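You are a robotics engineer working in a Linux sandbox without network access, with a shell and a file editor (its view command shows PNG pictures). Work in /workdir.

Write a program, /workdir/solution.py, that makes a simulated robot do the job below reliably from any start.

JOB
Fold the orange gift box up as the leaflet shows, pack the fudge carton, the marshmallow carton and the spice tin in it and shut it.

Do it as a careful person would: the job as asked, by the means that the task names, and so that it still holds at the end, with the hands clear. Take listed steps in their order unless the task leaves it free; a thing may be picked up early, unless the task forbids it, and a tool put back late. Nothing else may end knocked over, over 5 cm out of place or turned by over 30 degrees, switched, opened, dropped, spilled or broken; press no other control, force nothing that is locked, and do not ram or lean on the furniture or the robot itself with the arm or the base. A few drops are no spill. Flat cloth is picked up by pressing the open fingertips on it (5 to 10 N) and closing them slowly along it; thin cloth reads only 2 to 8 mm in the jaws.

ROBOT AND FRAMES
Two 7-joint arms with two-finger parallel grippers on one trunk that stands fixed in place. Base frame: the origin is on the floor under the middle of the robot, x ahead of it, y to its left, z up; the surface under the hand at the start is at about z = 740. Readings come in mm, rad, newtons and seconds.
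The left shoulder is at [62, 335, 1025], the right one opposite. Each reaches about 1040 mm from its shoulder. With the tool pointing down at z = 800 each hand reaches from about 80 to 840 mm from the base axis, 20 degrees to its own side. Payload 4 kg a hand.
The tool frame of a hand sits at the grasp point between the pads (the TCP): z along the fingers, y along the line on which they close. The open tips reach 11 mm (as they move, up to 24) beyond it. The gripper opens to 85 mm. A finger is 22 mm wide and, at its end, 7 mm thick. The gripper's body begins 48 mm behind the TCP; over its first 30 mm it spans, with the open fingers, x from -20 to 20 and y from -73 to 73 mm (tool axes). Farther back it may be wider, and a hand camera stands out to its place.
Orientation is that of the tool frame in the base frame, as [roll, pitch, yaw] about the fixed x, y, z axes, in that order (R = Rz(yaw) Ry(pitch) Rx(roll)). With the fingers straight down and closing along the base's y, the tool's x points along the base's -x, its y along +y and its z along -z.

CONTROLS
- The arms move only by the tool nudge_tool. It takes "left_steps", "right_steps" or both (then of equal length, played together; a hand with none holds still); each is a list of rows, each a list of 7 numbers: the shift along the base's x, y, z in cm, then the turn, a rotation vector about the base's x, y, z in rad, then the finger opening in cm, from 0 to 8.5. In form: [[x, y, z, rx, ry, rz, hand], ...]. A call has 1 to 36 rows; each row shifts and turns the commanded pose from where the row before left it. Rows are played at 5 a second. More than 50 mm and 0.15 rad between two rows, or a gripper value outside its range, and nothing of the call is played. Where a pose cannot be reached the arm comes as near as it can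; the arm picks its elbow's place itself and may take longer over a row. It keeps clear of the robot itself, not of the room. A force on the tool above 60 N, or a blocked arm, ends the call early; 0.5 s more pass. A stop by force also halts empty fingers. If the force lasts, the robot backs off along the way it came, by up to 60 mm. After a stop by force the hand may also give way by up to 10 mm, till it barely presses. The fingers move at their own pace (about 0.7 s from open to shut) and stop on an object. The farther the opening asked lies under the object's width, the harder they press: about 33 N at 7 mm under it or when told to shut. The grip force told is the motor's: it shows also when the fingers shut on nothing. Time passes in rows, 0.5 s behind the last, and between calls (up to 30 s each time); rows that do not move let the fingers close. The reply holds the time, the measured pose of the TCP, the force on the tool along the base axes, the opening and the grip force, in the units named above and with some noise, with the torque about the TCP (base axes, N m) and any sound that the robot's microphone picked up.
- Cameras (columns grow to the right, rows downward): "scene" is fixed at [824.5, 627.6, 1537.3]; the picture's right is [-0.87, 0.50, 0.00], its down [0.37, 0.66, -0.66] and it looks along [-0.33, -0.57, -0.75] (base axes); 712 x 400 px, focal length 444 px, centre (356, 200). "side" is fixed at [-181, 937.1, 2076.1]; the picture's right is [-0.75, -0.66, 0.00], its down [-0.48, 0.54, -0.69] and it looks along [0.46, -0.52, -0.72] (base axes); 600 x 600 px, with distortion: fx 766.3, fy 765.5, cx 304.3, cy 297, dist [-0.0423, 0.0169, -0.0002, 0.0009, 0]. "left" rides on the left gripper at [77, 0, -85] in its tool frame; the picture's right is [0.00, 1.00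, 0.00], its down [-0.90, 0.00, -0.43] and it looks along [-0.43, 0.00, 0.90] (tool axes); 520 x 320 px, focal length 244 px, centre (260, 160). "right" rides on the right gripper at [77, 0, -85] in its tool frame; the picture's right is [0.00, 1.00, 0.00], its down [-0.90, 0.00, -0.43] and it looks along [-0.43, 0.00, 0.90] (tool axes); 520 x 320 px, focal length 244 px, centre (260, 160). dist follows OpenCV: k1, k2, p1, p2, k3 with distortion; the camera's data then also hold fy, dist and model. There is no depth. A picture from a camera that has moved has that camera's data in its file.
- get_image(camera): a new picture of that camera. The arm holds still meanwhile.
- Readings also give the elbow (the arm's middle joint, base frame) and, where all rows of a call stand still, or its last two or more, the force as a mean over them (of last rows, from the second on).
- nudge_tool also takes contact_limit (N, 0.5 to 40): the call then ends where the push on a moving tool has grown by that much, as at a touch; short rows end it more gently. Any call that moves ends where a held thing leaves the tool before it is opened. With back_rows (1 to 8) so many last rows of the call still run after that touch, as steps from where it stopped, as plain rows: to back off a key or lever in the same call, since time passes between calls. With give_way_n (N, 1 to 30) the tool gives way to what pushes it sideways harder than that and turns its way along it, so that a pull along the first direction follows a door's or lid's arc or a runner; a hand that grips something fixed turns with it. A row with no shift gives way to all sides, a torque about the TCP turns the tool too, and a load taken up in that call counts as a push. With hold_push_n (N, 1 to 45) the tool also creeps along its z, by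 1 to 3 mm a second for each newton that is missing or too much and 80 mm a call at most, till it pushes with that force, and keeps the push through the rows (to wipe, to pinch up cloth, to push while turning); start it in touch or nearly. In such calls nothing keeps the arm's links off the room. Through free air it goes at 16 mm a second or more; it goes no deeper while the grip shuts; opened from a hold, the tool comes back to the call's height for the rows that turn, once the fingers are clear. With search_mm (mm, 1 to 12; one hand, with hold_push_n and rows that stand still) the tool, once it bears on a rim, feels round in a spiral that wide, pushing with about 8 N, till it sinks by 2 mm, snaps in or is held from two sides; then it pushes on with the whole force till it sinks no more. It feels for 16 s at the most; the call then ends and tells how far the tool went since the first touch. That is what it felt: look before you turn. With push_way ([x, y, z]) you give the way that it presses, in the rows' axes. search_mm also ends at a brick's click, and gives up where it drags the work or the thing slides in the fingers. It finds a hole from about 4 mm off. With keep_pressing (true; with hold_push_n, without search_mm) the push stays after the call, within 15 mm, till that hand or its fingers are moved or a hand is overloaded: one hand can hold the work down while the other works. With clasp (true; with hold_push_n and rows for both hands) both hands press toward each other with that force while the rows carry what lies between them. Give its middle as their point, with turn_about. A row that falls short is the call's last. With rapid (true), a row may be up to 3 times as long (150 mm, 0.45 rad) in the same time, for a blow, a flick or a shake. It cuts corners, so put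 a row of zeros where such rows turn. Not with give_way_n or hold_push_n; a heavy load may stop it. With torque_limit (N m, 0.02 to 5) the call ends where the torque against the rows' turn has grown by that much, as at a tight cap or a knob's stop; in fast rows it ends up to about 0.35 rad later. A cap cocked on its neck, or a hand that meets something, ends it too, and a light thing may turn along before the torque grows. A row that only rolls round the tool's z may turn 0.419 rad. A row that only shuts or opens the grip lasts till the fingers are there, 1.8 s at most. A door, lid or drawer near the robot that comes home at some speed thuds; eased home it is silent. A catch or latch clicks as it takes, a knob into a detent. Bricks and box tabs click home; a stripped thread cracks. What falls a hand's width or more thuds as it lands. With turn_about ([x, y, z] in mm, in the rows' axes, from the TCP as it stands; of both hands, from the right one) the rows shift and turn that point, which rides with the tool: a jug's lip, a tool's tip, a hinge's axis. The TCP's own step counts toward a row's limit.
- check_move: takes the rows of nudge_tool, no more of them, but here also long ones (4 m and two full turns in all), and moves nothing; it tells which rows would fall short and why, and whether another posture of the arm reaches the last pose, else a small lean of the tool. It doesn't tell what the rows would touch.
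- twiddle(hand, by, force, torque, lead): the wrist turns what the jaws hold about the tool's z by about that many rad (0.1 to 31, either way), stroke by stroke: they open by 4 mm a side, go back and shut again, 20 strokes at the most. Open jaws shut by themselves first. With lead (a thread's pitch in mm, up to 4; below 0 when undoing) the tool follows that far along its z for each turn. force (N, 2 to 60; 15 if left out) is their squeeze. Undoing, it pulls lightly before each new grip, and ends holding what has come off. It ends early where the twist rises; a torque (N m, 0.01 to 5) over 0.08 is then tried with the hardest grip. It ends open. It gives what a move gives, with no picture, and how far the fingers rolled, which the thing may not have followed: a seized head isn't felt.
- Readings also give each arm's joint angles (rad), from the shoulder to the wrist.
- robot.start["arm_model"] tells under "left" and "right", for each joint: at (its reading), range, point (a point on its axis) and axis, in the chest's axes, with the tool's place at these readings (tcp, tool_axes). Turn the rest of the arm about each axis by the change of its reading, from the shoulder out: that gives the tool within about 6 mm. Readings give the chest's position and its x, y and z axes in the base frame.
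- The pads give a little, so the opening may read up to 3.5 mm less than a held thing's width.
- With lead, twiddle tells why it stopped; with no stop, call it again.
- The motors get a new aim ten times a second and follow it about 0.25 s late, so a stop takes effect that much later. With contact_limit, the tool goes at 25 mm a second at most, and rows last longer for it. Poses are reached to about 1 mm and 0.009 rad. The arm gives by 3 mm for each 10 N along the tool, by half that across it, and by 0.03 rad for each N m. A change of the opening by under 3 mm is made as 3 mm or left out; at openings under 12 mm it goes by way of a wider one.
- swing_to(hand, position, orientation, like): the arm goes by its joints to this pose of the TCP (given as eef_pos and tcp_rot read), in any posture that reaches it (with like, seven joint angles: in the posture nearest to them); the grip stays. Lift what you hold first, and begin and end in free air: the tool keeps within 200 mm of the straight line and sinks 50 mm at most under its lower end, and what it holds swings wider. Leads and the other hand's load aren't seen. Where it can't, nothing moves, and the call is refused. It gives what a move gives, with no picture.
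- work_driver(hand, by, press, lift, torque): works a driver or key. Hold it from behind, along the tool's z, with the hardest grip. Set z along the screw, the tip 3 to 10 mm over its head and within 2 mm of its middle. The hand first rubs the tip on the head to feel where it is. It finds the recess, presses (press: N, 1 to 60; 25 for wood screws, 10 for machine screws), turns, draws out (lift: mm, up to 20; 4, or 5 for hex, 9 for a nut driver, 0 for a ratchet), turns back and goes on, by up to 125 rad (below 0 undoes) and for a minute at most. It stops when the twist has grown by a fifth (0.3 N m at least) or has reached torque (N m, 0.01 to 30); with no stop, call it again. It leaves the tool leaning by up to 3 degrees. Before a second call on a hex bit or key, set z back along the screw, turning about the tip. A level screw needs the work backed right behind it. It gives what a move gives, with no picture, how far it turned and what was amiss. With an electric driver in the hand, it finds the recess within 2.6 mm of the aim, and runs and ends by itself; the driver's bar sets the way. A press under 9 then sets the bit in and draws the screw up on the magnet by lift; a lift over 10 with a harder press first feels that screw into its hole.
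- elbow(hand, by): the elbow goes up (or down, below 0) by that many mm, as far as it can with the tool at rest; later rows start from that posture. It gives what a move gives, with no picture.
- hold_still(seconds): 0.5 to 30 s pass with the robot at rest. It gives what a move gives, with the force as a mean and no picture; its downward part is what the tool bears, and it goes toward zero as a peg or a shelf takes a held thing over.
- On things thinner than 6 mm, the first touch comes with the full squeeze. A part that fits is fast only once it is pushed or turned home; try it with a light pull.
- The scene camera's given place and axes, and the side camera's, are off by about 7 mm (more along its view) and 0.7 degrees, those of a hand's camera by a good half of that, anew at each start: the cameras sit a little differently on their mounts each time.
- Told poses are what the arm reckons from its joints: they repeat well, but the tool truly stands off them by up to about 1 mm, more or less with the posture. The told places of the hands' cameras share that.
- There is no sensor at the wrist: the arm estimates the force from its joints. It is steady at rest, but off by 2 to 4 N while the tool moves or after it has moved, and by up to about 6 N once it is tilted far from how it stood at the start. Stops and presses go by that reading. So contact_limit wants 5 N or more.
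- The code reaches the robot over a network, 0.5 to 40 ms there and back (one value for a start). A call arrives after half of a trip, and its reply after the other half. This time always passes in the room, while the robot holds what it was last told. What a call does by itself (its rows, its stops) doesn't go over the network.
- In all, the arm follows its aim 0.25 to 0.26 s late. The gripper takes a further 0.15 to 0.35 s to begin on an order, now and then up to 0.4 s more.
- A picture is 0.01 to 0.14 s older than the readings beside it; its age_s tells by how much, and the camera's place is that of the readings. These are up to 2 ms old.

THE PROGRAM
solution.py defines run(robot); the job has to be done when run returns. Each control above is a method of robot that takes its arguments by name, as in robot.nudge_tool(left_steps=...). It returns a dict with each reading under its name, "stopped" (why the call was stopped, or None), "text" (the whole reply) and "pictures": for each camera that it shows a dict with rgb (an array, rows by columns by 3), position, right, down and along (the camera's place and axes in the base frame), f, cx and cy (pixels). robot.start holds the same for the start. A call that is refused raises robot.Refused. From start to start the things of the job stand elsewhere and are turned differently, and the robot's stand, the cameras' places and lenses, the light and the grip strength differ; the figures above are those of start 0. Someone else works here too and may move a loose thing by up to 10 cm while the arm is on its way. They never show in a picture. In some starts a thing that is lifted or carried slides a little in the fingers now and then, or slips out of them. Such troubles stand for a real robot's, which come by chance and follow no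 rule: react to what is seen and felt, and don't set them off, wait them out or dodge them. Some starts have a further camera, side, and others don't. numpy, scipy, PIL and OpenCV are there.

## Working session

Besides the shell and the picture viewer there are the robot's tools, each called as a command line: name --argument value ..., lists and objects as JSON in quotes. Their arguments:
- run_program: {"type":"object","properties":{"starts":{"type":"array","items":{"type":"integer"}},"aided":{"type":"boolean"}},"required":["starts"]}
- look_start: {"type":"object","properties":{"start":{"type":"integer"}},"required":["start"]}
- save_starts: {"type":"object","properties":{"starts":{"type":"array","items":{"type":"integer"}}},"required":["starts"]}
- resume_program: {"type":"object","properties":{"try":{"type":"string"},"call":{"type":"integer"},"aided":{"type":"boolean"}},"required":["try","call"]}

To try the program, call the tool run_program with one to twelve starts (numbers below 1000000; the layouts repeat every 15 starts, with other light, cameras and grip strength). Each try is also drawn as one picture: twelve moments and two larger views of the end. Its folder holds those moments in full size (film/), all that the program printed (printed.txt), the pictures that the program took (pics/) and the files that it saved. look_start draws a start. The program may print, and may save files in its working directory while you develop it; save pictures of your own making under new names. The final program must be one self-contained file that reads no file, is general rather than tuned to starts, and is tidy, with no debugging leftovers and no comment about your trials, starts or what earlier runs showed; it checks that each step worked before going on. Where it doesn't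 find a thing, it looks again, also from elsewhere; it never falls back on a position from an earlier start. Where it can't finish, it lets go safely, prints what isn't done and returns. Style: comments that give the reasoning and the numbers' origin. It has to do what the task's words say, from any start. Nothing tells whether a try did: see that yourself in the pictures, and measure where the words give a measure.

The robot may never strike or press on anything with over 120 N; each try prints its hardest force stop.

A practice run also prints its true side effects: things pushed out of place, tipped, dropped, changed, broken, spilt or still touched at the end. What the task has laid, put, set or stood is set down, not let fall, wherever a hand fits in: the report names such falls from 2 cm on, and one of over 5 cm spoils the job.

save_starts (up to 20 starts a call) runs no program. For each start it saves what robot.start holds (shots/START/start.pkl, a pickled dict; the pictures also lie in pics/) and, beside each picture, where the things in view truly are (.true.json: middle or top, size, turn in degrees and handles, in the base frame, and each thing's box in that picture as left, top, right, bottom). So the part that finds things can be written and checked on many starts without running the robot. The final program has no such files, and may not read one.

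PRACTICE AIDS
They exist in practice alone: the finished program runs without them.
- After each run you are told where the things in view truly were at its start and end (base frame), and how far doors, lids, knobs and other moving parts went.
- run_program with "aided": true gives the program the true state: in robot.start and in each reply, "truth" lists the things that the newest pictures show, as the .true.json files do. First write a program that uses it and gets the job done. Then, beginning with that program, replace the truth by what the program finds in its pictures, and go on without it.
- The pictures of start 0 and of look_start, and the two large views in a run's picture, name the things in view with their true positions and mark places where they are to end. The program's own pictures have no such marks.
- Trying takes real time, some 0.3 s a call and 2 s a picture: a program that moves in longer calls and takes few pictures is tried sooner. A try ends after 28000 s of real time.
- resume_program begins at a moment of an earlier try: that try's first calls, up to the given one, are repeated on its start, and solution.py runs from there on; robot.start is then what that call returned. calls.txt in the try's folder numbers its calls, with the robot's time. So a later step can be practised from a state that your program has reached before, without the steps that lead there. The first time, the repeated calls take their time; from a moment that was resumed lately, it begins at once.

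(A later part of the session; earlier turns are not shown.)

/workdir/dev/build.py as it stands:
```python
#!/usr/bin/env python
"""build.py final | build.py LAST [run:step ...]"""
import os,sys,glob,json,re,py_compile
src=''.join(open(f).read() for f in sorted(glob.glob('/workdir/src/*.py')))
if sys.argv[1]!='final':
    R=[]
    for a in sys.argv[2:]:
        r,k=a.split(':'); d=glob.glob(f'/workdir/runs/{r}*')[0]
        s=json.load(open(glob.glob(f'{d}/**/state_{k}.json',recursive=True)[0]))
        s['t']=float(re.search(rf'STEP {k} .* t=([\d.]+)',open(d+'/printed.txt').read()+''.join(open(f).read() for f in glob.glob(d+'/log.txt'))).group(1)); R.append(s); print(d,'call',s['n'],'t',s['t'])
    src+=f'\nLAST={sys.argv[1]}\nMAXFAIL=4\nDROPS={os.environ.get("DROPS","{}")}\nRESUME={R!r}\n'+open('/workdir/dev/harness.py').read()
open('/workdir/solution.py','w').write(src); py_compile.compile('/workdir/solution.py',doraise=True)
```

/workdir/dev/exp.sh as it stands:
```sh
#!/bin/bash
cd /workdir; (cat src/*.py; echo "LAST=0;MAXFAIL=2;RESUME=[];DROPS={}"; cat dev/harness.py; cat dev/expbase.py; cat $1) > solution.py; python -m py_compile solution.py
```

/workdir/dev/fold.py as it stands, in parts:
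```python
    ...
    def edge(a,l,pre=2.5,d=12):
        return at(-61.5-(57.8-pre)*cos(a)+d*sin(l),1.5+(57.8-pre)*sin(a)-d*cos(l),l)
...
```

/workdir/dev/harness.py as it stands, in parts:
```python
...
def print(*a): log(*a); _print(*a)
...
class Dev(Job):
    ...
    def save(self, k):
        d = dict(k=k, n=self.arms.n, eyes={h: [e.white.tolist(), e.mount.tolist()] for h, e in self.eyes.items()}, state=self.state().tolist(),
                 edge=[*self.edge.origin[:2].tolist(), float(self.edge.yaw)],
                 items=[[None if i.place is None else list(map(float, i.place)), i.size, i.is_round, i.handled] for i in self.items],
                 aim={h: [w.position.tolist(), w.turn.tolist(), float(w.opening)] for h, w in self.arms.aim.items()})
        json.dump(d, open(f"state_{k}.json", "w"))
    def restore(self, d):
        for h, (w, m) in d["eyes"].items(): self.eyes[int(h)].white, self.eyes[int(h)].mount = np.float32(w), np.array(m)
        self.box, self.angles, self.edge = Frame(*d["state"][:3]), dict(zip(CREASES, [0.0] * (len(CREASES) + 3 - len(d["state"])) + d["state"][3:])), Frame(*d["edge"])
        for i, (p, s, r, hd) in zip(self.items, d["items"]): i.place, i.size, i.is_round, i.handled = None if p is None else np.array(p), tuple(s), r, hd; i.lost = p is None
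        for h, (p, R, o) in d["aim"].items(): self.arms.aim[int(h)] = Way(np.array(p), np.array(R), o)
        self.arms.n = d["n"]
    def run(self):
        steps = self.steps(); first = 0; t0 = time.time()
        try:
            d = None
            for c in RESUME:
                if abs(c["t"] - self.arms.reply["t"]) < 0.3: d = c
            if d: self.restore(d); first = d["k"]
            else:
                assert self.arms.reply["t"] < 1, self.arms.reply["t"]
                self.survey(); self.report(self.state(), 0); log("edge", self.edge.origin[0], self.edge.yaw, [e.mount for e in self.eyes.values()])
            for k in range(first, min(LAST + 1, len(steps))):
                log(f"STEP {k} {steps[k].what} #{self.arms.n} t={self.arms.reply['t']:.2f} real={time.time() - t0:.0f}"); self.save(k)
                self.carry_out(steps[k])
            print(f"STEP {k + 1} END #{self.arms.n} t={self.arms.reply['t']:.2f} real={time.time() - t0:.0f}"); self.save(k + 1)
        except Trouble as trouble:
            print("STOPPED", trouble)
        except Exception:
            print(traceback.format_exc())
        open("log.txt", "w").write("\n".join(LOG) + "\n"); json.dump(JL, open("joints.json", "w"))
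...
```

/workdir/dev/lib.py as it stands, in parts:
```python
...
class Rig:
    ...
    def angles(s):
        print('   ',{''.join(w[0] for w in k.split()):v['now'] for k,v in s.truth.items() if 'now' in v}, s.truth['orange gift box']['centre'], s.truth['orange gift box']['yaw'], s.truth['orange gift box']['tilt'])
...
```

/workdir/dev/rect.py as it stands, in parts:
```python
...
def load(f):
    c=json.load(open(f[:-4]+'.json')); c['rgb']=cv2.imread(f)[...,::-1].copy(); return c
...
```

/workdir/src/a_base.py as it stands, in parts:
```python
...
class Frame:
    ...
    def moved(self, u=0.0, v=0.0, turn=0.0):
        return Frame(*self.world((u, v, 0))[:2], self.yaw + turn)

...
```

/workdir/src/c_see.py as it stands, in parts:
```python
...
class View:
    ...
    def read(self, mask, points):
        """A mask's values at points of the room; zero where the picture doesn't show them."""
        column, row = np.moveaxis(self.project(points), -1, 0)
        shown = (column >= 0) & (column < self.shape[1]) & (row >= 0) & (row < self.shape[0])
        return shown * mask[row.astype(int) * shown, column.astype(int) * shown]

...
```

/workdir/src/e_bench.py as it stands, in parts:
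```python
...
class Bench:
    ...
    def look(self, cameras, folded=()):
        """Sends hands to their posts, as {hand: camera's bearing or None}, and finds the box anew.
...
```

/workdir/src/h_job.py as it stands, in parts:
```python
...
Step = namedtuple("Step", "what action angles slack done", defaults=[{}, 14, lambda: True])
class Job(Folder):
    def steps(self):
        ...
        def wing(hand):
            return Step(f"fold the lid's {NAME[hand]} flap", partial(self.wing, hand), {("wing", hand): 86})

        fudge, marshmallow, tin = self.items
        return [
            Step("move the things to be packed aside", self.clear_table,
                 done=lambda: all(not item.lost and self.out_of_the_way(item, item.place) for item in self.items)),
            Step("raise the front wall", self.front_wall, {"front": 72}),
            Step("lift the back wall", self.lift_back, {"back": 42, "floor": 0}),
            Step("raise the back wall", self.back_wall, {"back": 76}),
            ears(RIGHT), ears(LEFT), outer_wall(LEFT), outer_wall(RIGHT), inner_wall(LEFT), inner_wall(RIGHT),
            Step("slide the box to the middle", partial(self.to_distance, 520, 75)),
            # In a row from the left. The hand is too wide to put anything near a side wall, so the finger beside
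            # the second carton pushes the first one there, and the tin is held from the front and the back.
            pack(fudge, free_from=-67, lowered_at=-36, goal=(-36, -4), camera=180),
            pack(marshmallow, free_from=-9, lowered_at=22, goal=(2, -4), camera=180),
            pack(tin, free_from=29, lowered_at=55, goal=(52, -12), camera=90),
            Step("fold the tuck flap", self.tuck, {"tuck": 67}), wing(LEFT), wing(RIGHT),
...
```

resume_program --try "061_start103" --call 108 --aided true

```text
start 103: the program ran to its end; ended at 208 s after 4 calls; force stops 0; side effects: gift box left back ear is still touched; picture: runs/063_start103/film.png
truly, at the start (base frame, mm): orange gift box middle [554.0, 93.0, 741.0], turned 148.0 degrees; fudge carton middle [652.0, 405.0, 755.0], turned -155.0 degrees; orange gift box inside top [552.0, 90.0, 743.0], turned 148.0 degrees; marshmallow carton middle [490.0, 420.0, 756.0], turned 177.0 degrees; spice tin middle [622.0, -218.0, 756.0], turned 74.0 degrees; orange gift box left lid wing middle [549.0, -118.0, 741.0], turned to 0.0 degrees (shut 90.0, open 0.0); orange gift box lid middle [458.0, -59.0, 741.0], turned to -0.0 degrees (shut 90.0, open 0.0); orange gift box left back ear middle [610.0, -48.0, 741.0], turned to 0.0 degrees (shut 90.0, open 0.0); orange gift box tuck flap middle [412.0, -130.0, 741.0], turned to 0.0 degrees (shut 90.0, open 0.0); orange gift box back wall middle [506.0, 16.0, 741.0], turned to -0.0 degrees (shut 90.0, open 0.0); orange gift box left outer wall middle [662.0, 24.0, 741.0], turned to 0.0 degrees (shut 90.0, open 0.0); orange gift box right front ear middle [499.0, 234.0, 741.0], turned to -0.0 degrees (shut 90.0, open 0.0); orange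 gift box right lid wing middle [366.0, -2.0, 741.0], turned to 0.0 degrees (shut 90.0, open 0.0); orange gift box left wall top middle [689.0, 7.0, 741.0], turned to 0.0 degrees (shut 90.0, open 0.0); orange gift box left inner wall middle [716.0, -10.0, 741.0], turned to 0.0 degrees (shut 90.0, open 0.0); orange gift box right back ear middle [403.0, 83.0, 741.0], turned to 0.0 degrees (shut 90.0, open 0.0)
truly, at the end (base frame, mm): orange gift box middle [479.0, -99.0, 743.0], turned -90.0 degrees; fudge carton middle [652.0, 405.0, 755.0], turned -155.0 degrees; orange gift box inside top [483.0, -99.0, 745.0], turned -90.0 degrees; marshmallow carton middle [490.0, 420.0, 756.0], turned 177.0 degrees; spice tin middle [619.0, -400.0, 756.0], turned 73.0 degrees; orange gift box left back ear middle [563.0, 24.0, 760.0], turned to -9.0 degrees (shut 90.0, open 0.0); orange gift box left lid wing middle [627.0, 10.0, 826.0], turned to 8.9 degrees (shut 90.0, open 0.0); orange gift box left wall top middle [477.0, 61.0, 743.0], turned to 0.0 degrees (shut 90.0, open 0.0); orange gift box left outer wall middle [478.0, 29.0, 743.0], turned to 0.1 degrees (shut 90.0, open 0.0); orange gift box back wall middle [562.0, -98.0, 764.0], turned to 39.3 degrees (shut 90.0, open 0.0); orange gift box left inner wall middle [477.0, 93.0, 743.0], turned to 0.0 degrees (shut 90.0, open 0.0); orange gift box front wall middle [409.0, -99.0, 769.0], turned to 74.6 degrees (shut 90.0, open 0.0); orange gift box lid middle [629.0, -98.0, 822.0], turned to -0.3 degrees (shut 90.0, open 0.0); orange gift box right back ear middle [562.0, -221.0, 763.0], turned to 0.1 degrees (shut 90.0, open 0.0); orange gift box right lid wing middle [631.0, -206.0, 823.0], turned to 0.0 degrees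 (shut 90.0, open 0.0); orange gift box right outer wall middle [480.0, -226.0, 743.0], turned to 0.4 degrees (shut 90.0, open 0.0)
truly, parts that move: orange gift box left lid wing turns from 90 (shut) to 0 (open) degrees: 0 at the start, 0 to 16.1 on the way, 8.9 at the end; orange gift box lid turns from 90 (shut) to 0 (open) degrees: -0 at the start, -0.7 to 7.5 on the way, -0.3 at the end; orange gift box left back ear turns from 90 (shut) to 0 (open) degrees: 0 at the start, -9 to 0.1 on the way, -9 at the end; orange gift box tuck flap turns from 90 (shut) to 0 (open) degrees: 0 at the start, 0 to 0 on the way, 0 at the end; orange gift box back wall turns from 90 (shut) to 0 (open) degrees: -0 at the start, -1.1 to 65.5 on the way, 39.3 at the end; orange gift box left outer wall turns from 90 (shut) to 0 (open) degrees: 0 at the start, 0 to 0.3 on the way, 0.1 at the end; orange gift box right front ear turns from 90 (shut) to 0 (open) degrees: -0 at the start, -0 to 0.6 on the way, 0.2 at the end; orange gift box right lid wing turns from 90 (shut) to 0 (open) degrees: 0 at the start, 0 to 0 on the way, 0 at the end
t: 208.1
left_eef_pos: [586.5, 57.2, 781.6]
left_tcp_rot: [-2.414, 0.516, 1.989]
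left_force: [2.2, -2.2, 6.3]
left_moment: [0.17, 0.4, -0.03]
left_opening: 3.4
left_grasp_force: 29.4
left_joint angles: [0.182, 1.285, 0.166, 0.831, -0.862, 1.614, -1.651]
left_elbow: [457.8, 262.1, 1143.0]
right_eef_pos: [499.6, -112.2, 865.4]
right_tcp_rot: [-3.138, 0.26, -1.567]
right_force: [-0.5, 0.3, 1.0]
right_moment: [-0.18, 0.13, -0.1]
right_opening: 0.0
right_grasp_force: 25.4
right_joint angles: [0.407, 0.576, 0.155, 1.745, -0.471, 0.806, -1.52]
right_elbow: [272.9, -244.1, 1377.0]
right joints allow a turn about the tool's z of: [1.92, -5.934]
chest position: [-0.1, -0.2, 1024.8]
chest axes: [[1.0, 0.0, 0.0001], [0.0, 1.0, 0.0001], [-0.0001, -0.0001, 1.0]]
scene  [479.0, -99.0, 743.0] -90.0 2 None
scene  inside None -90.0 None None
scene  left back ear [563.0, 24.0, 760.0] None None -9.0
scene  left lid wing [627.0, 10.0, 826.0] None None 8.9
scene  left wall top [477.0, 61.0, 743.0] None None 0.0
scene  left outer wall [478.0, 29.0, 743.0] None None 0.1
scene  back wall [562.0, -98.0, 764.0] None None 39.3
scene  left inner wall [477.0, 93.0, 743.0] None None 0.0
scene  front wall [409.0, -99.0, 769.0] None None 74.6
scene  lid [629.0, -98.0, 822.0] None None -0.3
scene  right back ear [562.0, -221.0, 763.0] None None 0.1
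scene  right lid wing [631.0, -206.0, 823.0] None None 0.0
scene  right outer wall [480.0, -226.0, 743.0] None None 0.4
left  [479.0, -99.0, 743.0] -90.0 2 None
left  inside None -90.0 None None
left  left back ear [563.0, 24.0, 760.0] None None -9.0
left  left lid wing [627.0, 10.0, 826.0] None None 8.9
left  left wall top [477.0, 61.0, 743.0] None None 0.0
left  left outer wall [478.0, 29.0, 743.0] None None 0.1
left  back wall [562.0, -98.0, 764.0] None None 39.3
left  left inner wall [477.0, 93.0, 743.0] None None 0.0
left  front wall [409.0, -99.0, 769.0] None None 74.6
left  lid [629.0, -98.0, 822.0] None None -0.3
left  right back ear [562.0, -221.0, 763.0] None None 0.1
left  right lid wing [631.0, -206.0, 823.0] None None 0.0
left  right outer wall [480.0, -226.0, 743.0] None None 0.4
```

```bash
cd /workdir && ls runs/063_start103/pics && python - <<'E'
from PIL import Image
import glob
fs=sorted(glob.glob('runs/063_start103/pics/*.png'))[-4:]
ims=[Image.open(f).convert('RGB') for f in fs]
S=Image.new('RGB',(1424,1200))
for i,im in enumerate(ims):
    s=min(712/im.width,600/im.height); S.paste(im.resize((int(im.width*s),int(im.height*s))),((i%2)*712,(i//2)*600))
S.save('/tmp/a.png')
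E
```

```text
133_scene.json
133_scene.png
134_right.json
134_right.png
135_left.json
135_left.png
136_side.json
136_side.png
```

View /tmp/a.png

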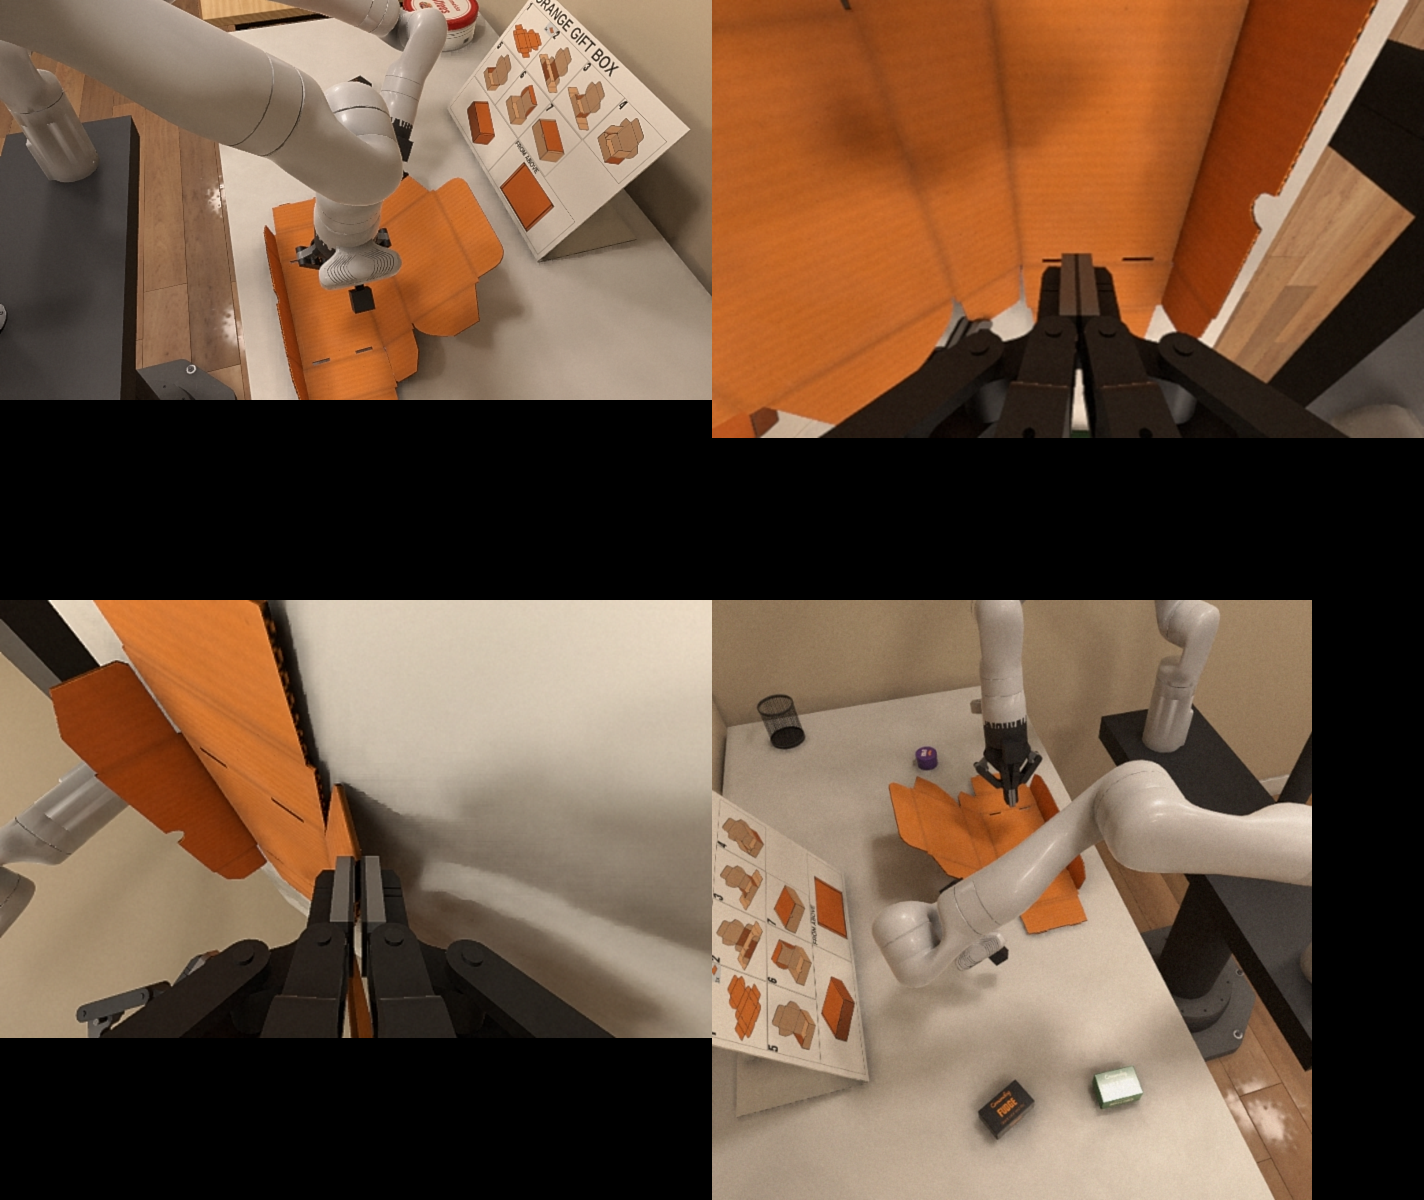

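resume_program --try "061_start103" --call 105 --aided true

```text
start 103: the program ran to its end; ended at 203 s after 4 calls; force stops 0; side effects: gift box is still touched; picture: runs/064_start103/film.png
truly, at the start (base frame, mm): orange gift box middle [554.0, 93.0, 741.0], turned 148.0 degrees; fudge carton middle [652.0, 405.0, 755.0], turned -155.0 degrees; orange gift box inside top [552.0, 90.0, 743.0], turned 148.0 degrees; marshmallow carton middle [490.0, 420.0, 756.0], turned 177.0 degrees; spice tin middle [622.0, -218.0, 756.0], turned 74.0 degrees; orange gift box left lid wing middle [549.0, -118.0, 741.0], turned to 0.0 degrees (shut 90.0, open 0.0); orange gift box lid middle [458.0, -59.0, 741.0], turned to -0.0 degrees (shut 90.0, open 0.0); orange gift box left back ear middle [610.0, -48.0, 741.0], turned to 0.0 degrees (shut 90.0, open 0.0); orange gift box tuck flap middle [412.0, -130.0, 741.0], turned to 0.0 degrees (shut 90.0, open 0.0); orange gift box back wall middle [506.0, 16.0, 741.0], turned to -0.0 degrees (shut 90.0, open 0.0); orange gift box left outer wall middle [662.0, 24.0, 741.0], turned to 0.0 degrees (shut 90.0, open 0.0); orange gift box right front ear middle [499.0, 234.0, 741.0], turned to -0.0 degrees (shut 90.0, open 0.0); orange gift box right lid wing middle [366.0, -2.0, 741.0], turned to 0.0 degrees (shut 90.0, open 0.0); orange gift box left wall top middle [689.0, 7.0, 741.0], turned to 0.0 degrees (shut 90.0, open 0.0); orange gift box left inner wall middle [716.0, -10.0, 741.0], turned to 0.0 degrees (shut 90.0, open 0.0); orange gift box right back ear middle [403.0, 83.0, 741.0], turned to 0.0 degrees (shut 90.0, open 0.0)
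truly, at the end (base frame, mm): orange gift box middle [500.0, -79.0, 741.0], turned -90.0 degrees; fudge carton middle [652.0, 405.0, 755.0], turned -155.0 degrees; orange gift box inside top [504.0, -79.0, 743.0], turned -90.0 degrees; marshmallow carton middle [490.0, 420.0, 756.0], turned 177.0 degrees; spice tin middle [619.0, -400.0, 756.0], turned 73.0 degrees; orange gift box front wall middle [431.0, -79.0, 769.0], turned to 74.8 degrees (shut 90.0, open 0.0); orange gift box back wall middle [587.0, -78.0, 755.0], turned to 26.8 degrees (shut 90.0, open 0.0); orange gift box right outer wall middle [501.0, -206.0, 742.0], turned to 0.5 degrees (shut 90.0, open 0.0); orange gift box right front ear middle [432.0, -202.0, 768.0], turned to 0.2 degrees (shut 90.0, open 0.0); orange gift box right back ear middle [587.0, -201.0, 754.0], turned to 0.1 degrees (shut 90.0, open 0.0); orange gift box right wall top middle [501.0, -239.0, 742.0], turned to -0.0 degrees (shut 90.0, open 0.0); orange gift box right inner wall middle [501.0, -271.0, 742.0], turned to 0.0 degrees (shut 90.0, open 0.0); orange gift box left outer wall middle [499.0, 49.0, 742.0], turned to 0.1 degrees (shut 90.0, open 0.0); orange gift box left front ear middle [430.0, 43.0, 768.0], turned to 0.0 degrees (shut 90.0, open 0.0); orange gift box lid middle [667.0, -78.0, 794.0], turned to -0.7 degrees (shut 90.0, open 0.0); orange gift box left back ear middle [585.0, 44.0, 754.0], turned to 0.1 degrees (shut 90.0, open 0.0)
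truly, parts that move: orange gift box left lid wing turns from 90 (shut) to 0 (open) degrees: 0 at the start, 0 to 16.1 on the way, 9 at the end; orange gift box lid turns from 90 (shut) to 0 (open) degrees: -0 at the start, -0.7 to 7.5 on the way, -0.7 at the end; orange gift box left back ear turns from 90 (shut) to 0 (open) degrees: 0 at the start, 0 to 0.1 on the way, 0.1 at the end; orange gift box tuck flap turns from 90 (shut) to 0 (open) degrees: 0 at the start, 0 to 0 on the way, 0 at the end; orange gift box back wall turns from 90 (shut) to 0 (open) degrees: -0 at the start, -1.1 to 65.5 on the way, 26.8 at the end; orange gift box left outer wall turns from 90 (shut) to 0 (open) degrees: 0 at the start, 0 to 0.1 on the way, 0.1 at the end; orange gift box right front ear turns from 90 (shut) to 0 (open) degrees: -0 at the start, -0 to 0.6 on the way, 0.2 at the end; orange gift box right lid wing turns from 90 (shut) to 0 (open) degrees: 0 at the start, 0 to 0 on the way, 0 at the end
t: 202.9
left_eef_pos: [499.5, 104.0, 1006.0]
left_tcp_rot: [3.142, 0.612, 1.569]
left_force: [-0.5, -2.7, 0.1]
left_moment: [0.37, -0.01, -0.1]
left_opening: 0.0
left_grasp_force: 27.6
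left_joint angles: [0.272, 0.412, 0.236, 1.67, -0.78, 1.168, -1.271]
left_elbow: [224.8, 290.1, 1410.0]
right_eef_pos: [499.3, -111.5, 768.2]
right_tcp_rot: [-3.138, 0.26, -1.567]
right_force: [-6.9, -3.0, 29.5]
right_moment: [-0.43, 0.31, 0.01]
right_opening: 0.0
right_grasp_force: 23.6
right_joint angles: [0.346, 0.757, 0.063, 1.81, -0.562, 0.567, -1.393]
right_elbow: [333.9, -237.1, 1330.0]
right joints allow a turn about the tool's z of: [2.094, -5.934]
chest position: [-0.5, -0.1, 1024.8]
chest axes: [[1.0, 0.0, 0.0006], [0.0, 1.0, 0.0], [-0.0006, 0.0, 1.0]]
scene  [500.0, -79.0, 741.0] -90.0 0 None
scene  inside None -90.0 None None
scene  front wall [431.0, -79.0, 769.0] None None 74.8
scene  back wall [587.0, -78.0, 755.0] None None 26.8
scene  right outer wall [501.0, -206.0, 742.0] None None 0.5
scene  right front ear [432.0, -202.0, 768.0] None None 0.2
scene  right back ear [587.0, -201.0, 754.0] None None 0.1
scene  right wall top [501.0, -239.0, 742.0] None None -0.0
scene  right inner wall [501.0, -271.0, 742.0] None None 0.0
scene  left outer wall [499.0, 49.0, 742.0] None None 0.1
scene  left front ear [430.0, 43.0, 768.0] None None 0.0
scene  lid [667.0, -78.0, 794.0] None None -0.7
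scene  left back ear [585.0, 44.0, 754.0] None None 0.1
left  [500.0, -79.0, 741.0] -90.0 0 None
left  inside None -90.0 None None
left  front wall [431.0, -79.0, 769.0] None None 74.8
left  back wall [587.0, -78.0, 755.0] None None 26.8
left  right outer wall [501.0, -206.0, 742.0] None None 0.5
left  right front ear [432.0, -202.0, 768.0] None None 0.2
left  right back ear [587.0, -201.0, 754.0] None None 0.1
left  right wall top [501.0, -239.0, 742.0] None None -0.0
left  right inner wall [501.0, -271.0, 742.0] None None 0.0
left  left outer wall [499.0, 49.0, 742.0] None None 0.1
left  left front ear [430.0, 43.0, 768.0] None None 0.0
left  lid [667.0, -78.0, 794.0] None None -0.7
left  left back ear [585.0, 44.0, 754.0] None None 0.1
```

resume_program --try "061_start103" --call 83 --aided true

```text
start 103: the program ran to its end; ended at 167 s after 4 calls; force stops 0; side effects: gift box is still touched; gift box back is still touched; gift box left dust is still touched; picture: runs/065_start103/film.png
truly, at the start (base frame, mm): orange gift box middle [554.0, 93.0, 741.0], turned 148.0 degrees; fudge carton middle [652.0, 405.0, 755.0], turned -155.0 degrees; orange gift box inside top [552.0, 90.0, 743.0], turned 148.0 degrees; marshmallow carton middle [490.0, 420.0, 756.0], turned 177.0 degrees; spice tin middle [622.0, -218.0, 756.0], turned 74.0 degrees; orange gift box left lid wing middle [549.0, -118.0, 741.0], turned to 0.0 degrees (shut 90.0, open 0.0); orange gift box lid middle [458.0, -59.0, 741.0], turned to -0.0 degrees (shut 90.0, open 0.0); orange gift box left back ear middle [610.0, -48.0, 741.0], turned to 0.0 degrees (shut 90.0, open 0.0); orange gift box tuck flap middle [412.0, -130.0, 741.0], turned to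 0.0 degrees (shut 90.0, open 0.0); orange gift box back wall middle [506.0, 16.0, 741.0], turned to -0.0 degrees (shut 90.0, open 0.0); orange gift box left outer wall middle [662.0, 24.0, 741.0], turned to 0.0 degrees (shut 90.0, open 0.0); orange gift box right front ear middle [499.0, 234.0, 741.0], turned to -0.0 degrees (shut 90.0, open 0.0); orange gift box right lid wing middle [366.0, -2.0, 741.0], turned to 0.0 degrees (shut 90.0, open 0.0); orange gift box left wall top middle [689.0, 7.0, 741.0], turned to 0.0 degrees (shut 90.0, open 0.0); orange gift box left inner wall middle [716.0, -10.0, 741.0], turned to 0.0 degrees (shut 90.0, open 0.0); orange gift box right back ear middle [403.0, 83.0, 741.0], turned to 0.0 degrees (shut 90.0, open 0.0)
truly, at the end (base frame, mm): orange gift box middle [353.0, -1.0, 744.0], turned -94.0 degrees; fudge carton middle [652.0, 405.0, 755.0], turned -155.0 degrees; orange gift box inside top [357.0, -1.0, 746.0], turned -94.0 degrees; marshmallow carton middle [490.0, 420.0, 756.0], turned 177.0 degrees; spice tin middle [619.0, -400.0, 756.0], turned 73.0 degrees; orange gift box left lid wing middle [434.0, 100.0, 876.0], turned to 16.1 degrees (shut 90.0, open 0.0); orange gift box left back ear middle [428.0, 116.0, 785.0], turned to 0.1 degrees (shut 90.0, open 0.0); orange gift box front wall middle [280.0, 4.0, 758.0], turned to 74.6 degrees (shut 90.0, open 0.0); orange gift box back wall middle [420.0, -6.0, 785.0], turned to 65.5 degrees (shut 90.0, open 0.0); orange gift box left outer wall middle [362.0, 127.0, 746.0], turned to 0.1 degrees (shut 90.0, open 0.0); orange gift box left front ear middle [289.0, 126.0, 758.0], turned to 0.0 degrees (shut 90.0, open 0.0); orange gift box lid middle [432.0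, -8.0, 872.0], turned to 7.5 degrees (shut 90.0, open 0.0); orange gift box left wall top middle [364.0, 159.0, 746.0], turned to 0.1 degrees (shut 90.0, open 0.0); orange gift box left inner wall middle [366.0, 191.0, 747.0], turned to 0.0 degrees (shut 90.0, open 0.0); orange gift box tuck flap middle [440.0, -9.0, 957.0], turned to 0.0 degrees (shut 90.0, open 0.0); orange gift box right outer wall middle [344.0, -128.0, 743.0], turned to 0.9 degrees (shut 90.0, open 0.0)
truly, parts that move: orange gift box left lid wing turns from 90 (shut) to 0 (open) degrees: 0 at the start, 0 to 16.1 on the way, 16.1 at the end; orange gift box lid turns from 90 (shut) to 0 (open) degrees: -0 at the start, -0.1 to 7.5 on the way, 7.5 at the end; orange gift box left back ear turns from 90 (shut) to 0 (open) degrees: 0 at the start, 0 to 0.1 on the way, 0.1 at the end; orange gift box tuck flap turns from 90 (shut) to 0 (open) degrees: 0 at the start, 0 to 0 on the way, 0 at the end; orange gift box back wall turns from 90 (shut) to 0 (open) degrees: -0 at the start, -1.1 to 65.5 on the way, 65.5 at the end; orange gift box left outer wall turns from 90 (shut) to 0 (open) degrees: 0 at the start, 0 to 0.1 on the way, 0.1 at the end; orange gift box right front ear turns from 90 (shut) to 0 (open) degrees: -0 at the start, -0 to 0.6 on the way, 0.2 at the end; orange gift box right lid wing turns from 90 (shut) to 0 (open) degrees: 0 at the start, 0 to 0 on the way, 0 at the end
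t: 167.1
left_eef_pos: [450.0, 105.0, 845.4]
left_tcp_rot: [-3.135, -1.304, -1.887]
left_force: [5.4, -1.4, -2.6]
left_mean force: [5.51, -1.43, -2.66]
left_moment: [0.26, 0.19, -0.58]
left_opening: 0.0
left_grasp_force: 27.3
left_joint angles: [-0.461, 1.189, -0.541, 1.677, -0.721, 1.129, 2.539]
left_elbow: [406.0, 509.1, 1185.2]
right_eef_pos: [353.6, 36.0, 760.7]
right_tcp_rot: [-3.108, -0.349, 1.565]
right_force: [-5.5, -1.6, 26.8]
right_mean force: [-5.44, -1.62, 26.96]
right_moment: [-0.49, 0.09, 0.08]
right_opening: 59.3
right_grasp_force: 4.7
right_joint angles: [0.449, 0.764, -0.367, 2.011, -0.182, 0.201, 1.052]
right_elbow: [322.9, -210.0, 1329.8]
chest position: [-0.3, -0.1, 1024.8]
chest axes: [[1.0, 0.0, 0.0003], [0.0, 1.0, 0.0], [-0.0003, 0.0, 1.0]]
scene  [353.0, -1.0, 744.0] -94.0 11 None
scene  inside None -94.0 None None
scene  left lid wing [434.0, 100.0, 876.0] None None 16.1
scene  left back ear [428.0, 116.0, 785.0] None None 0.1
scene  front wall [280.0, 4.0, 758.0] None None 74.6
scene  back wall [420.0, -6.0, 785.0] None None 65.5
scene  left outer wall [362.0, 127.0, 746.0] None None 0.1
scene  left front ear [289.0, 126.0, 758.0] None None 0.0
scene  lid [432.0, -8.0, 872.0] None None 7.5
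scene  left wall top [364.0, 159.0, 746.0] None None 0.1
scene  left inner wall [366.0, 191.0, 747.0] None None 0.0
scene  tuck flap [440.0, -9.0, 957.0] None None 0.0
scene  right outer wall [344.0, -128.0, 743.0] None None 0.9
left  [353.0, -1.0, 744.0] -94.0 11 None
left  inside None -94.0 None None
left  left lid wing [434.0, 100.0, 876.0] None None 16.1
left  left back ear [428.0, 116.0, 785.0] None None 0.1
left  front wall [280.0, 4.0, 758.0] None None 74.6
left  back wall [420.0, -6.0, 785.0] None None 65.5
left  left outer wall [362.0, 127.0, 746.0] None None 0.1
left  left front ear [289.0, 126.0, 758.0] None None 0.0
left  lid [432.0, -8.0, 872.0] None None 7.5
left  left wall top [364.0, 159.0, 746.0] None None 0.1
left  left inner wall [366.0, 191.0, 747.0] None None 0.0
left  tuck flap [440.0, -9.0, 957.0] None None 0.0
left  right outer wall [344.0, -128.0, 743.0] None None 0.9
```

```bash
cd /workdir && python - <<'E'
import json
J=json.load(open('runs/062_start103/joints.json'))
import numpy as np
for j in J:
    if 103<=j['n']<=118: print(j['n'],j['t'],j['fn'],j['line'],j['control'],'R',np.round(j['p']['-1'] if '-1' in j['p'] else 0),np.round(j['f']['-1']),j['o']['-1'],'L',np.round(j['p']['1']),np.round(j['f']['1']), {k:len(v) for k,v in j['args'].items() if 'steps' in k})
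E
sed -n 1,200p src/a_base.py
```

```text
103 187.3 poise 1143 nudge_tool R [ 420.  185. 1006.] [ 0. -4.  1.] 0.0 L [355.  33. 844.] [ 0. -2. -0.] {'right_steps': 8, 'left_steps': 8}
104 188.0 settle 616 nudge_tool R [ 420.  185. 1006.] [ 0. -3.  1.] 0.0 L [355.  33. 844.] [ 0. -2. -0.] {'left_steps': 1}
106 190.2 lift_back 1204 nudge_tool R [556. 186. 764.] [ 1. -2. -0.] 0.0 L [354.  33. 773.] [0. 0. 0.] {'right_steps': 7, 'left_steps': 7}
107 191.7 lift_back 1205 nudge_tool R [556. 186. 765.] [ 1. -2. -0.] 0.0 L [348.  33. 767.] [-3.  0. 12.] {'right_steps': 5}
108 193.0 lift_back 1206 nudge_tool R [556. 123. 765.] [0. 0. 0.] 0.0 L [348.  33. 767.] [-2. -0. 11.] {'left_steps': 4}
109 194.6 lift_back 1207 nudge_tool R [555. 122. 766.] [-0. -3. -2.] 0.0 L [358.  34. 764.] [-2. -4. 24.] {'right_steps': 3}
110 197.9 lift_back 1208 nudge_tool R [450. 105. 846.] [ 2. -3.  0.] 0.0 L [358.  33. 763.] [-0. -4. 25.] {'left_steps': 10}
111 202.4 lift_back 1209 hold_still R [450. 105. 846.] [ 2. -3.  0.] 0.0 L [358.  34. 763.] [-0. -3. 24.] {}
112 207.4 lift_back 1210 nudge_tool R [510. 244. 909.] [-0. -3.  1.] 0.0 L [358.  34. 763.] [-1. -3. 23.] {'left_steps': 19}
113 208.9 lift_back 1211 nudge_tool R [510. 244. 909.] [-0. -3.  1.] 0.0 L [355.  33. 800.] [-0.  0.  0.] {'right_steps': 7}
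114 210.2 lift_back 1211 nudge_tool R [509. 244. 909.] [ 0. -3.  1.] 0.0 L [355.  34. 868.] [ 1. -0. -2.] {'right_steps': 3, 'left_steps': 3}
115 212.0 settle 616 nudge_tool R [ 420.  183. 1006.] [ 0. -2.  0.] 0.0 L [ 420. -183. 1006.] [-0.  1.  0.] {'right_steps': 6, 'left_steps': 6}
118 215.6 shift 1113 nudge_tool R [265.   2. 850.] [-1. -1.  2.] 36.5 L [ 419. -184. 1005.] [1. 1. 2.] {'left_steps': 12}
"""Folds the orange gift box, packs the two cartons and the tin in it, and shuts it.

The hands' cameras find the blank, the table's edge and the things by fitting their shapes to the pictures.
The things are set aside, and the blank is laid at the table's edge, where a finger gets under its panels.
The folds follow the leaflet: front and back wall, ears, outer walls, inner walls, the lid's flaps, the lid.
The things go in once the walls are locked. After each step the box is looked at, and a step that has not
worked is tried again. Lengths are in mm and angles in degrees.
"""
import itertools
import math
import re
from collections import namedtuple
from contextlib import suppress
from functools import partial

import cv2
import numpy as np
from scipy.spatial.transform import Rotation

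TABLE = 740.0                      # height of the table top, from the task
RIGHT, LEFT = 1, -1                # a hand's number is also the sign that mirrors its moves
NAME = {RIGHT: "right", LEFT: "left"}
SHOULDER = {hand: np.array([62, -335 * hand, 1025]) for hand in NAME}
U, V, Z = np.eye(3)                # box axes: to the right, toward the lid, up

# A waypoint of a hand. pace is the most that it moves in one row, in mm; the robot allows 50.
Way = namedtuple("Way", "position turn opening pace", defaults=[45])


class Trouble(Exception):
    """A step did not give what it should."""


def sin(deg):
    return math.sin(math.radians(deg))


def cos(deg):
    return math.cos(math.radians(deg))


def wrap(deg, period=360):
    return (deg + period / 2) % period - period / 2


def norm(vector):
    return float(np.linalg.norm(vector))


def rot(axis, deg):
    """Matrix of a turn about a unit axis."""
    x, y, z = axis
    cross = np.array([[0, -z, y], [z, 0, -x], [-y, x, 0]])
    return np.eye(3) + sin(deg) * cross + (1 - cos(deg)) * cross @ cross


def tip_length(opening):
    """How far the fingertips stand beyond the TCP: 24 mm shut, 11 mm open, on a 57 mm link."""
    return 24 - math.sqrt(57 ** 2 - 6 ** 2) + math.sqrt(57 ** 2 - (opening / 2 - 6) ** 2)


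def attitude(camera=180, out=0, near=0):
    """Orientation of the right hand in box axes, starting from fingers straight down.

    camera: where its camera stands (0 lid side, 90 inner side, 180 front, -90 outer side).
    out, near: how far its body leans to its own side and toward the front, in degrees.
    """
    return rot(U, near) @ rot(V, out) @ rot(Z, camera) @ np.column_stack([V, U, -Z])


class Frame:
    """A place and heading on the table; with yaw -90, v points away from the robot."""

    def __init__(self, x, y, yaw=-90.0):
        self.origin, self.yaw, self.axes = np.array([x, y, TABLE]), yaw, rot(Z, yaw)

    def world(self, point):
        return self.origin + np.asarray(point, float) @ self.axes.T

    def local(self, point):
        return (np.asarray(point, float) - self.origin) @ self.axes

    def pose(self, hand, tip, turn, opening=0, finger=0, pace=45):
        """Waypoint that puts the fingertips at tip. It is written for the right hand and mirrored
        for the left. finger = 1 or -1 puts the pad on that side of the tool's y there instead."""
        tcp = np.asarray(tip, float) - turn @ [0, finger * opening / 2, tip_length(opening)]
        mirror = np.diag([hand, 1.0, 1.0])
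        return Way(self.world(mirror @ tcp), self.axes @ mirror @ turn @ np.diag([1.0, hand, 1.0]), opening, pace)

    def moved(self, u=0.0, v=0.0, turn=0.0):
        return Frame(*self.world((u, v, 0))[:2], self.yaw + turn)

    def gap(self, other):
        """How far two places of the box differ at its side walls, in mm."""
        return max(norm(self.world(p) - other.world(p)) for p in (100 * U, -100 * U))
```

```bash
cd /workdir && python - <<'E'
from PIL import Image
import glob
fs=sorted(glob.glob('runs/065_start103/pics/*.png'))[-4:]
ims=[Image.open(f).convert('RGB') for f in fs]
S=Image.new('RGB',(1600,1100))
for i,im in enumerate(ims):
    s=min(800/im.width,600/im.height); S.paste(im.resize((int(im.width*s),int(im.height*s))),((i%2)*800,(i//2)*500))
S.save('/tmp/a.png')
import json, numpy as np
for f in sorted(glob.glob('runs/04[1-9]*/joints.json')+glob.glob('runs/05[0-4]*/joints.json')):
    J=json.load(open(f))
    js=[j for j in J if j['fn']=='lift_back']
    for i,j in enumerate(js):
        if j['control']=='hold_still':
            a=js[i-2]
            print(f[5:18],np.round(np.subtract(j['p']['1'],a['p']['1']),1),np.round(j['f']['1']),j['o']['1'],np.round(j['f']['-1']))
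E
```

```text
041_start1/jo [-116.4   14.4  117.6] [ 6. -2. -4.] 0.0 [-5.  3. 20.]
041_start12/j [-116.4   14.7  117.8] [ 9. -2. -5.] 0.0 [-5.  3. 20.]
041_start3/jo [-117.8   16.2  118.1] [ 8. -3. -1.] 0.0 [-5.  3. 18.]
041_start7/jo [-117.6   15.8  117.2] [ 7.  3. -2.] 0.0 [-7.  4. 22.]
042_start30/j [ 0.1 -0.3 -0.3] [-3. -1. 22.] 59.2 [-2. -1. -4.]
042_start31/j [-0.8  0.  -0.2] [ 1. -2. 20.] 58.5 [ 3.  2. -1.]
042_start38/j [ 0.2  0.2 -0.2] [-2. -1. 17.] 58.5 [2. 0. 0.]
042_start40/j [-0.2 -0.1 -0.3] [-0. -5. 25.] 59.7 [2. 0. 3.]
047_start45/j [ 0.3 -0.2 -0.2] [-3. -2. 24.] 60.2 [ 3. -2. -1.]
047_start46/j [ 0.3  0.  -0.1] [-2. -0. 21.] 58.5 [-0. -3.  3.]
047_start53/j [-0.1  0.2 -0.2] [-4. -2. 15.] 59.2 [ 3.  1. -4.]
047_start55/j [ 1.4  0.4 -0.4] [-0. -2. 24.] 58.9 [ 2.  2. -4.]
052_start60/j [ 1.2 -0.4 -0.4] [-1. -4. 23.] 60.9 [ 4.  8. -7.]
052_start62/j [ 0.9 -0.5 -0.3] [-1. -7. 24.] 58.8 [ 1.  6. -1.]
052_start65/j [ 0.1 -0.1 -0.1] [-2. -2. 22.] 58.5 [-0.  5.  2.]
052_start66/j [ 0.7 -0.6  0.2] [-1. -3. 19.] 58.9 [ 3.  1. -4.]
052_start69/j [ 0.8 -0.2 -0.2] [-4. -4. 24.] 58.7 [4. 6. 0.]
052_start71/j [ 0.7 -0.4 -0.6] [ 0. -5. 24.] 62.4 [ 1.  8. -0.]
052_start73/j [-0.4  0.4 -0.2] [-0. -1. 23.] 59.6 [6. 4. 0.]
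052_start74/j [-0.5 -0.3 -0.3] [ 0. -3. 20.] 60.3 [ 3.  1. -1.]
054_start61/j [-0.1  0.  -0.2] [-2. -4. 22.] 58.7 [ 5.  0. -0.]
054_start63/j [-0.2  0.2  0. ] [-0. -2. 24.] 58.4 [ 5.  4. -3.]
054_start67/j [-0.2  0.2 -0.4] [-1. -3. 25.] 60.5 [ 1.  3. -0.]
054_start68/j [ 0.5  0.  -0.4] [-2. -2. 19.] 58.5 [5. 1. 2.]
054_start70/j [ 0.2  0.4 -0.2] [-1. -2. 28.] 58.3 [0. 3. 2.]
054_start72/j [ 0.3 -0.4 -0.3] [-0.  0. 19.] 60.8 [ 4.  4. -1.]
054_start75/j [-0.9  0.4  0. ] [-3. -5. 23.] 59.6 [ 4.  2. -3.]
054_start79/j [-0.4  0.2 -0.3] [ 0. -2. 19.] 58.9 [ 2.  0. -1.]
054_start80/j [-0.2 -0.1  0. ] [-1. -2. 22.] 59.7 [ 3. -1. -2.]
054_start81/j [ 0.4  0.6 -0.1] [ 2. -1. 21.] 58.0 [ 6.  1. -3.]
054_start83/j [-0.4 -0.1  0. ] [-1. -1. 19.] 59.6 [ 4.  1. -2.]
054_start85/j [-0.2  0.4 -0.4] [ 1. -0. 25.] 58.4 [ 5.  1. -1.]
```

View /tmp/a.png

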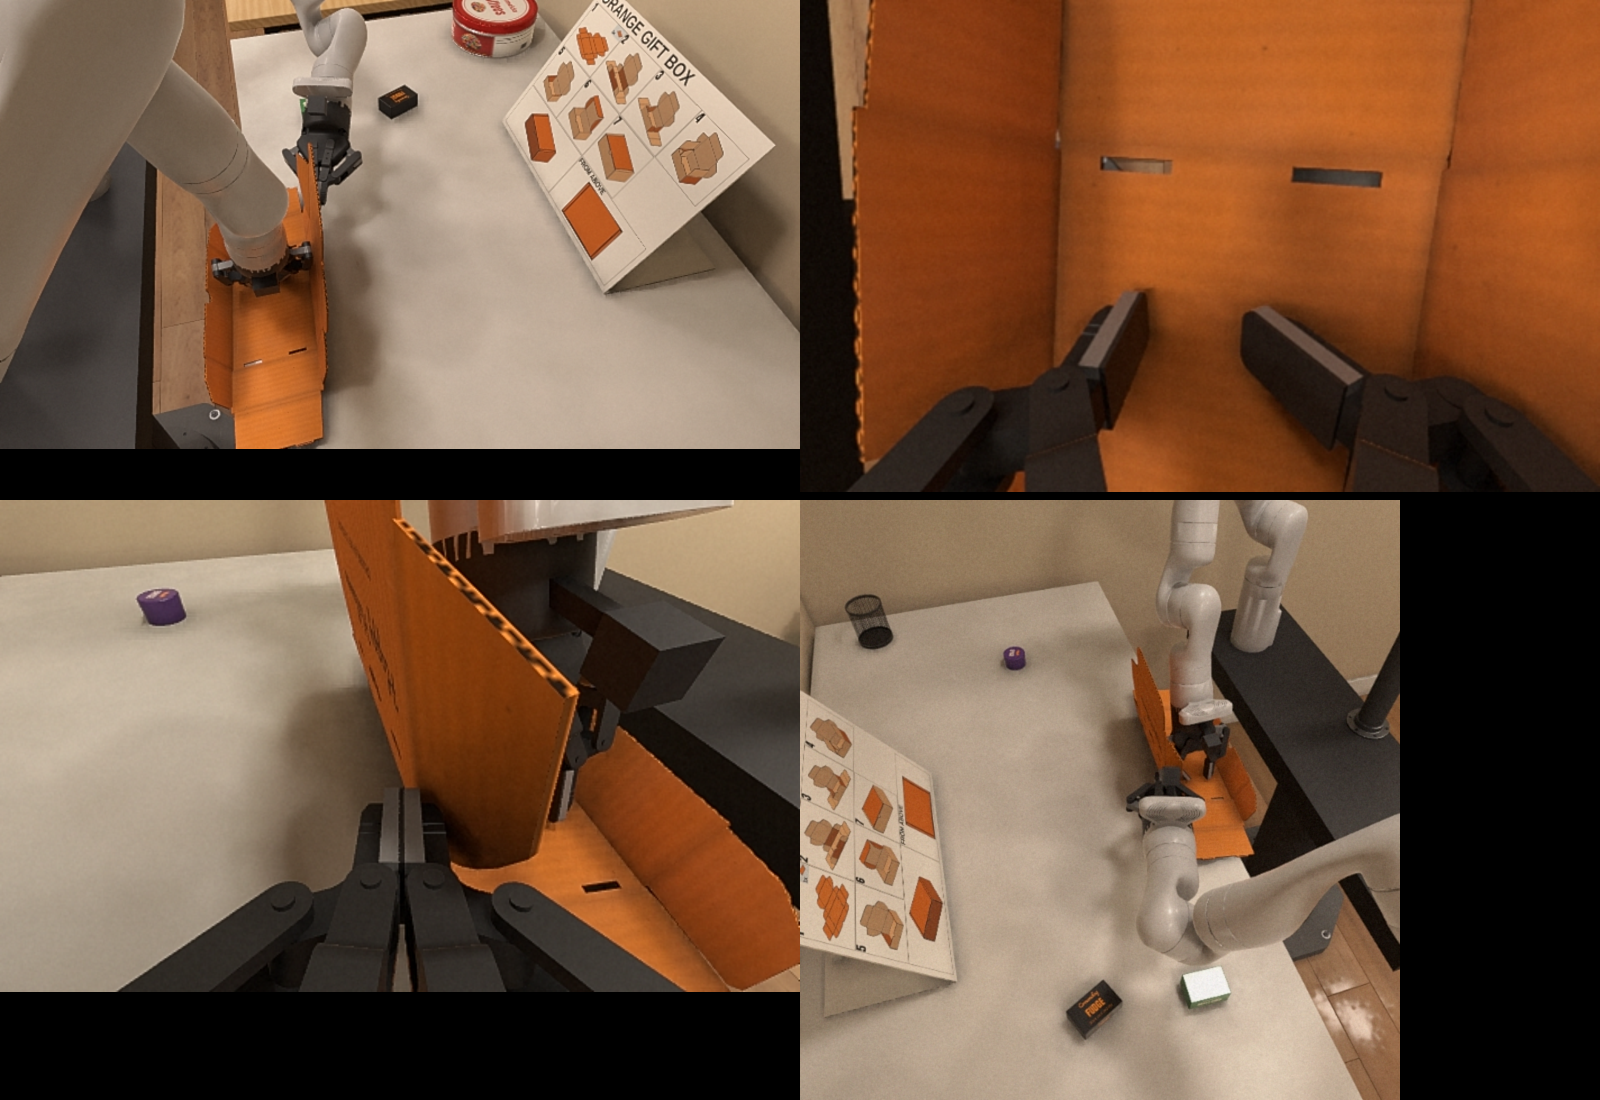

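```bash
cd /workdir && cat dev/ed.py | head -20; python - <<'E'
import re
p='/workdir/src/h_job.py'; s=open(p).read()
old='''            Step("lift the back wall", self.lift_back, {"back": 42, "floor": 0}),
'''
new='''            # Under 30 degrees, the ear would lie in the way of the finger that is to get behind it.
            Step("lift the back wall", self.lift_back, {"back": 42, "floor": 0}, slack=7),
'''
assert old in s; open(p,'w').write(s.replace(old,new))
E
python dev/build.py 4 && python - <<'E'
import json
s=json.load(open('/workdir/runs/062_start103/state_2.json')); s['t']=176.4; s['n']=87
src=open('/workdir/solution.py').read()
src=src.replace("RESUME=[]","RESUME=[%r]"%s)
src=src.replace('if d: self.restore(d); first = d["k"]','''if d:
                aim=dict(self.arms.aim); self.restore(d); first = d["k"]; self.arms.aim={h:w._replace(opening=round(w.opening)) for h,w in aim.items()}
                self.box=self.edge.moved(0,20); self.angles.update(steps[2].angles); self.look(BOTH, steps[2].angles)''')
open('/workdir/solution.py','w').write(src)
E
```

```text
def edit(f,*pairs):
    f='/workdir/'+f; s=open(f).read()
    for a,b in pairs:
        assert s.count(a)==1,(a,s.count(a))
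        s=s.replace(a,b)
    open(f,'w').write(s)
```

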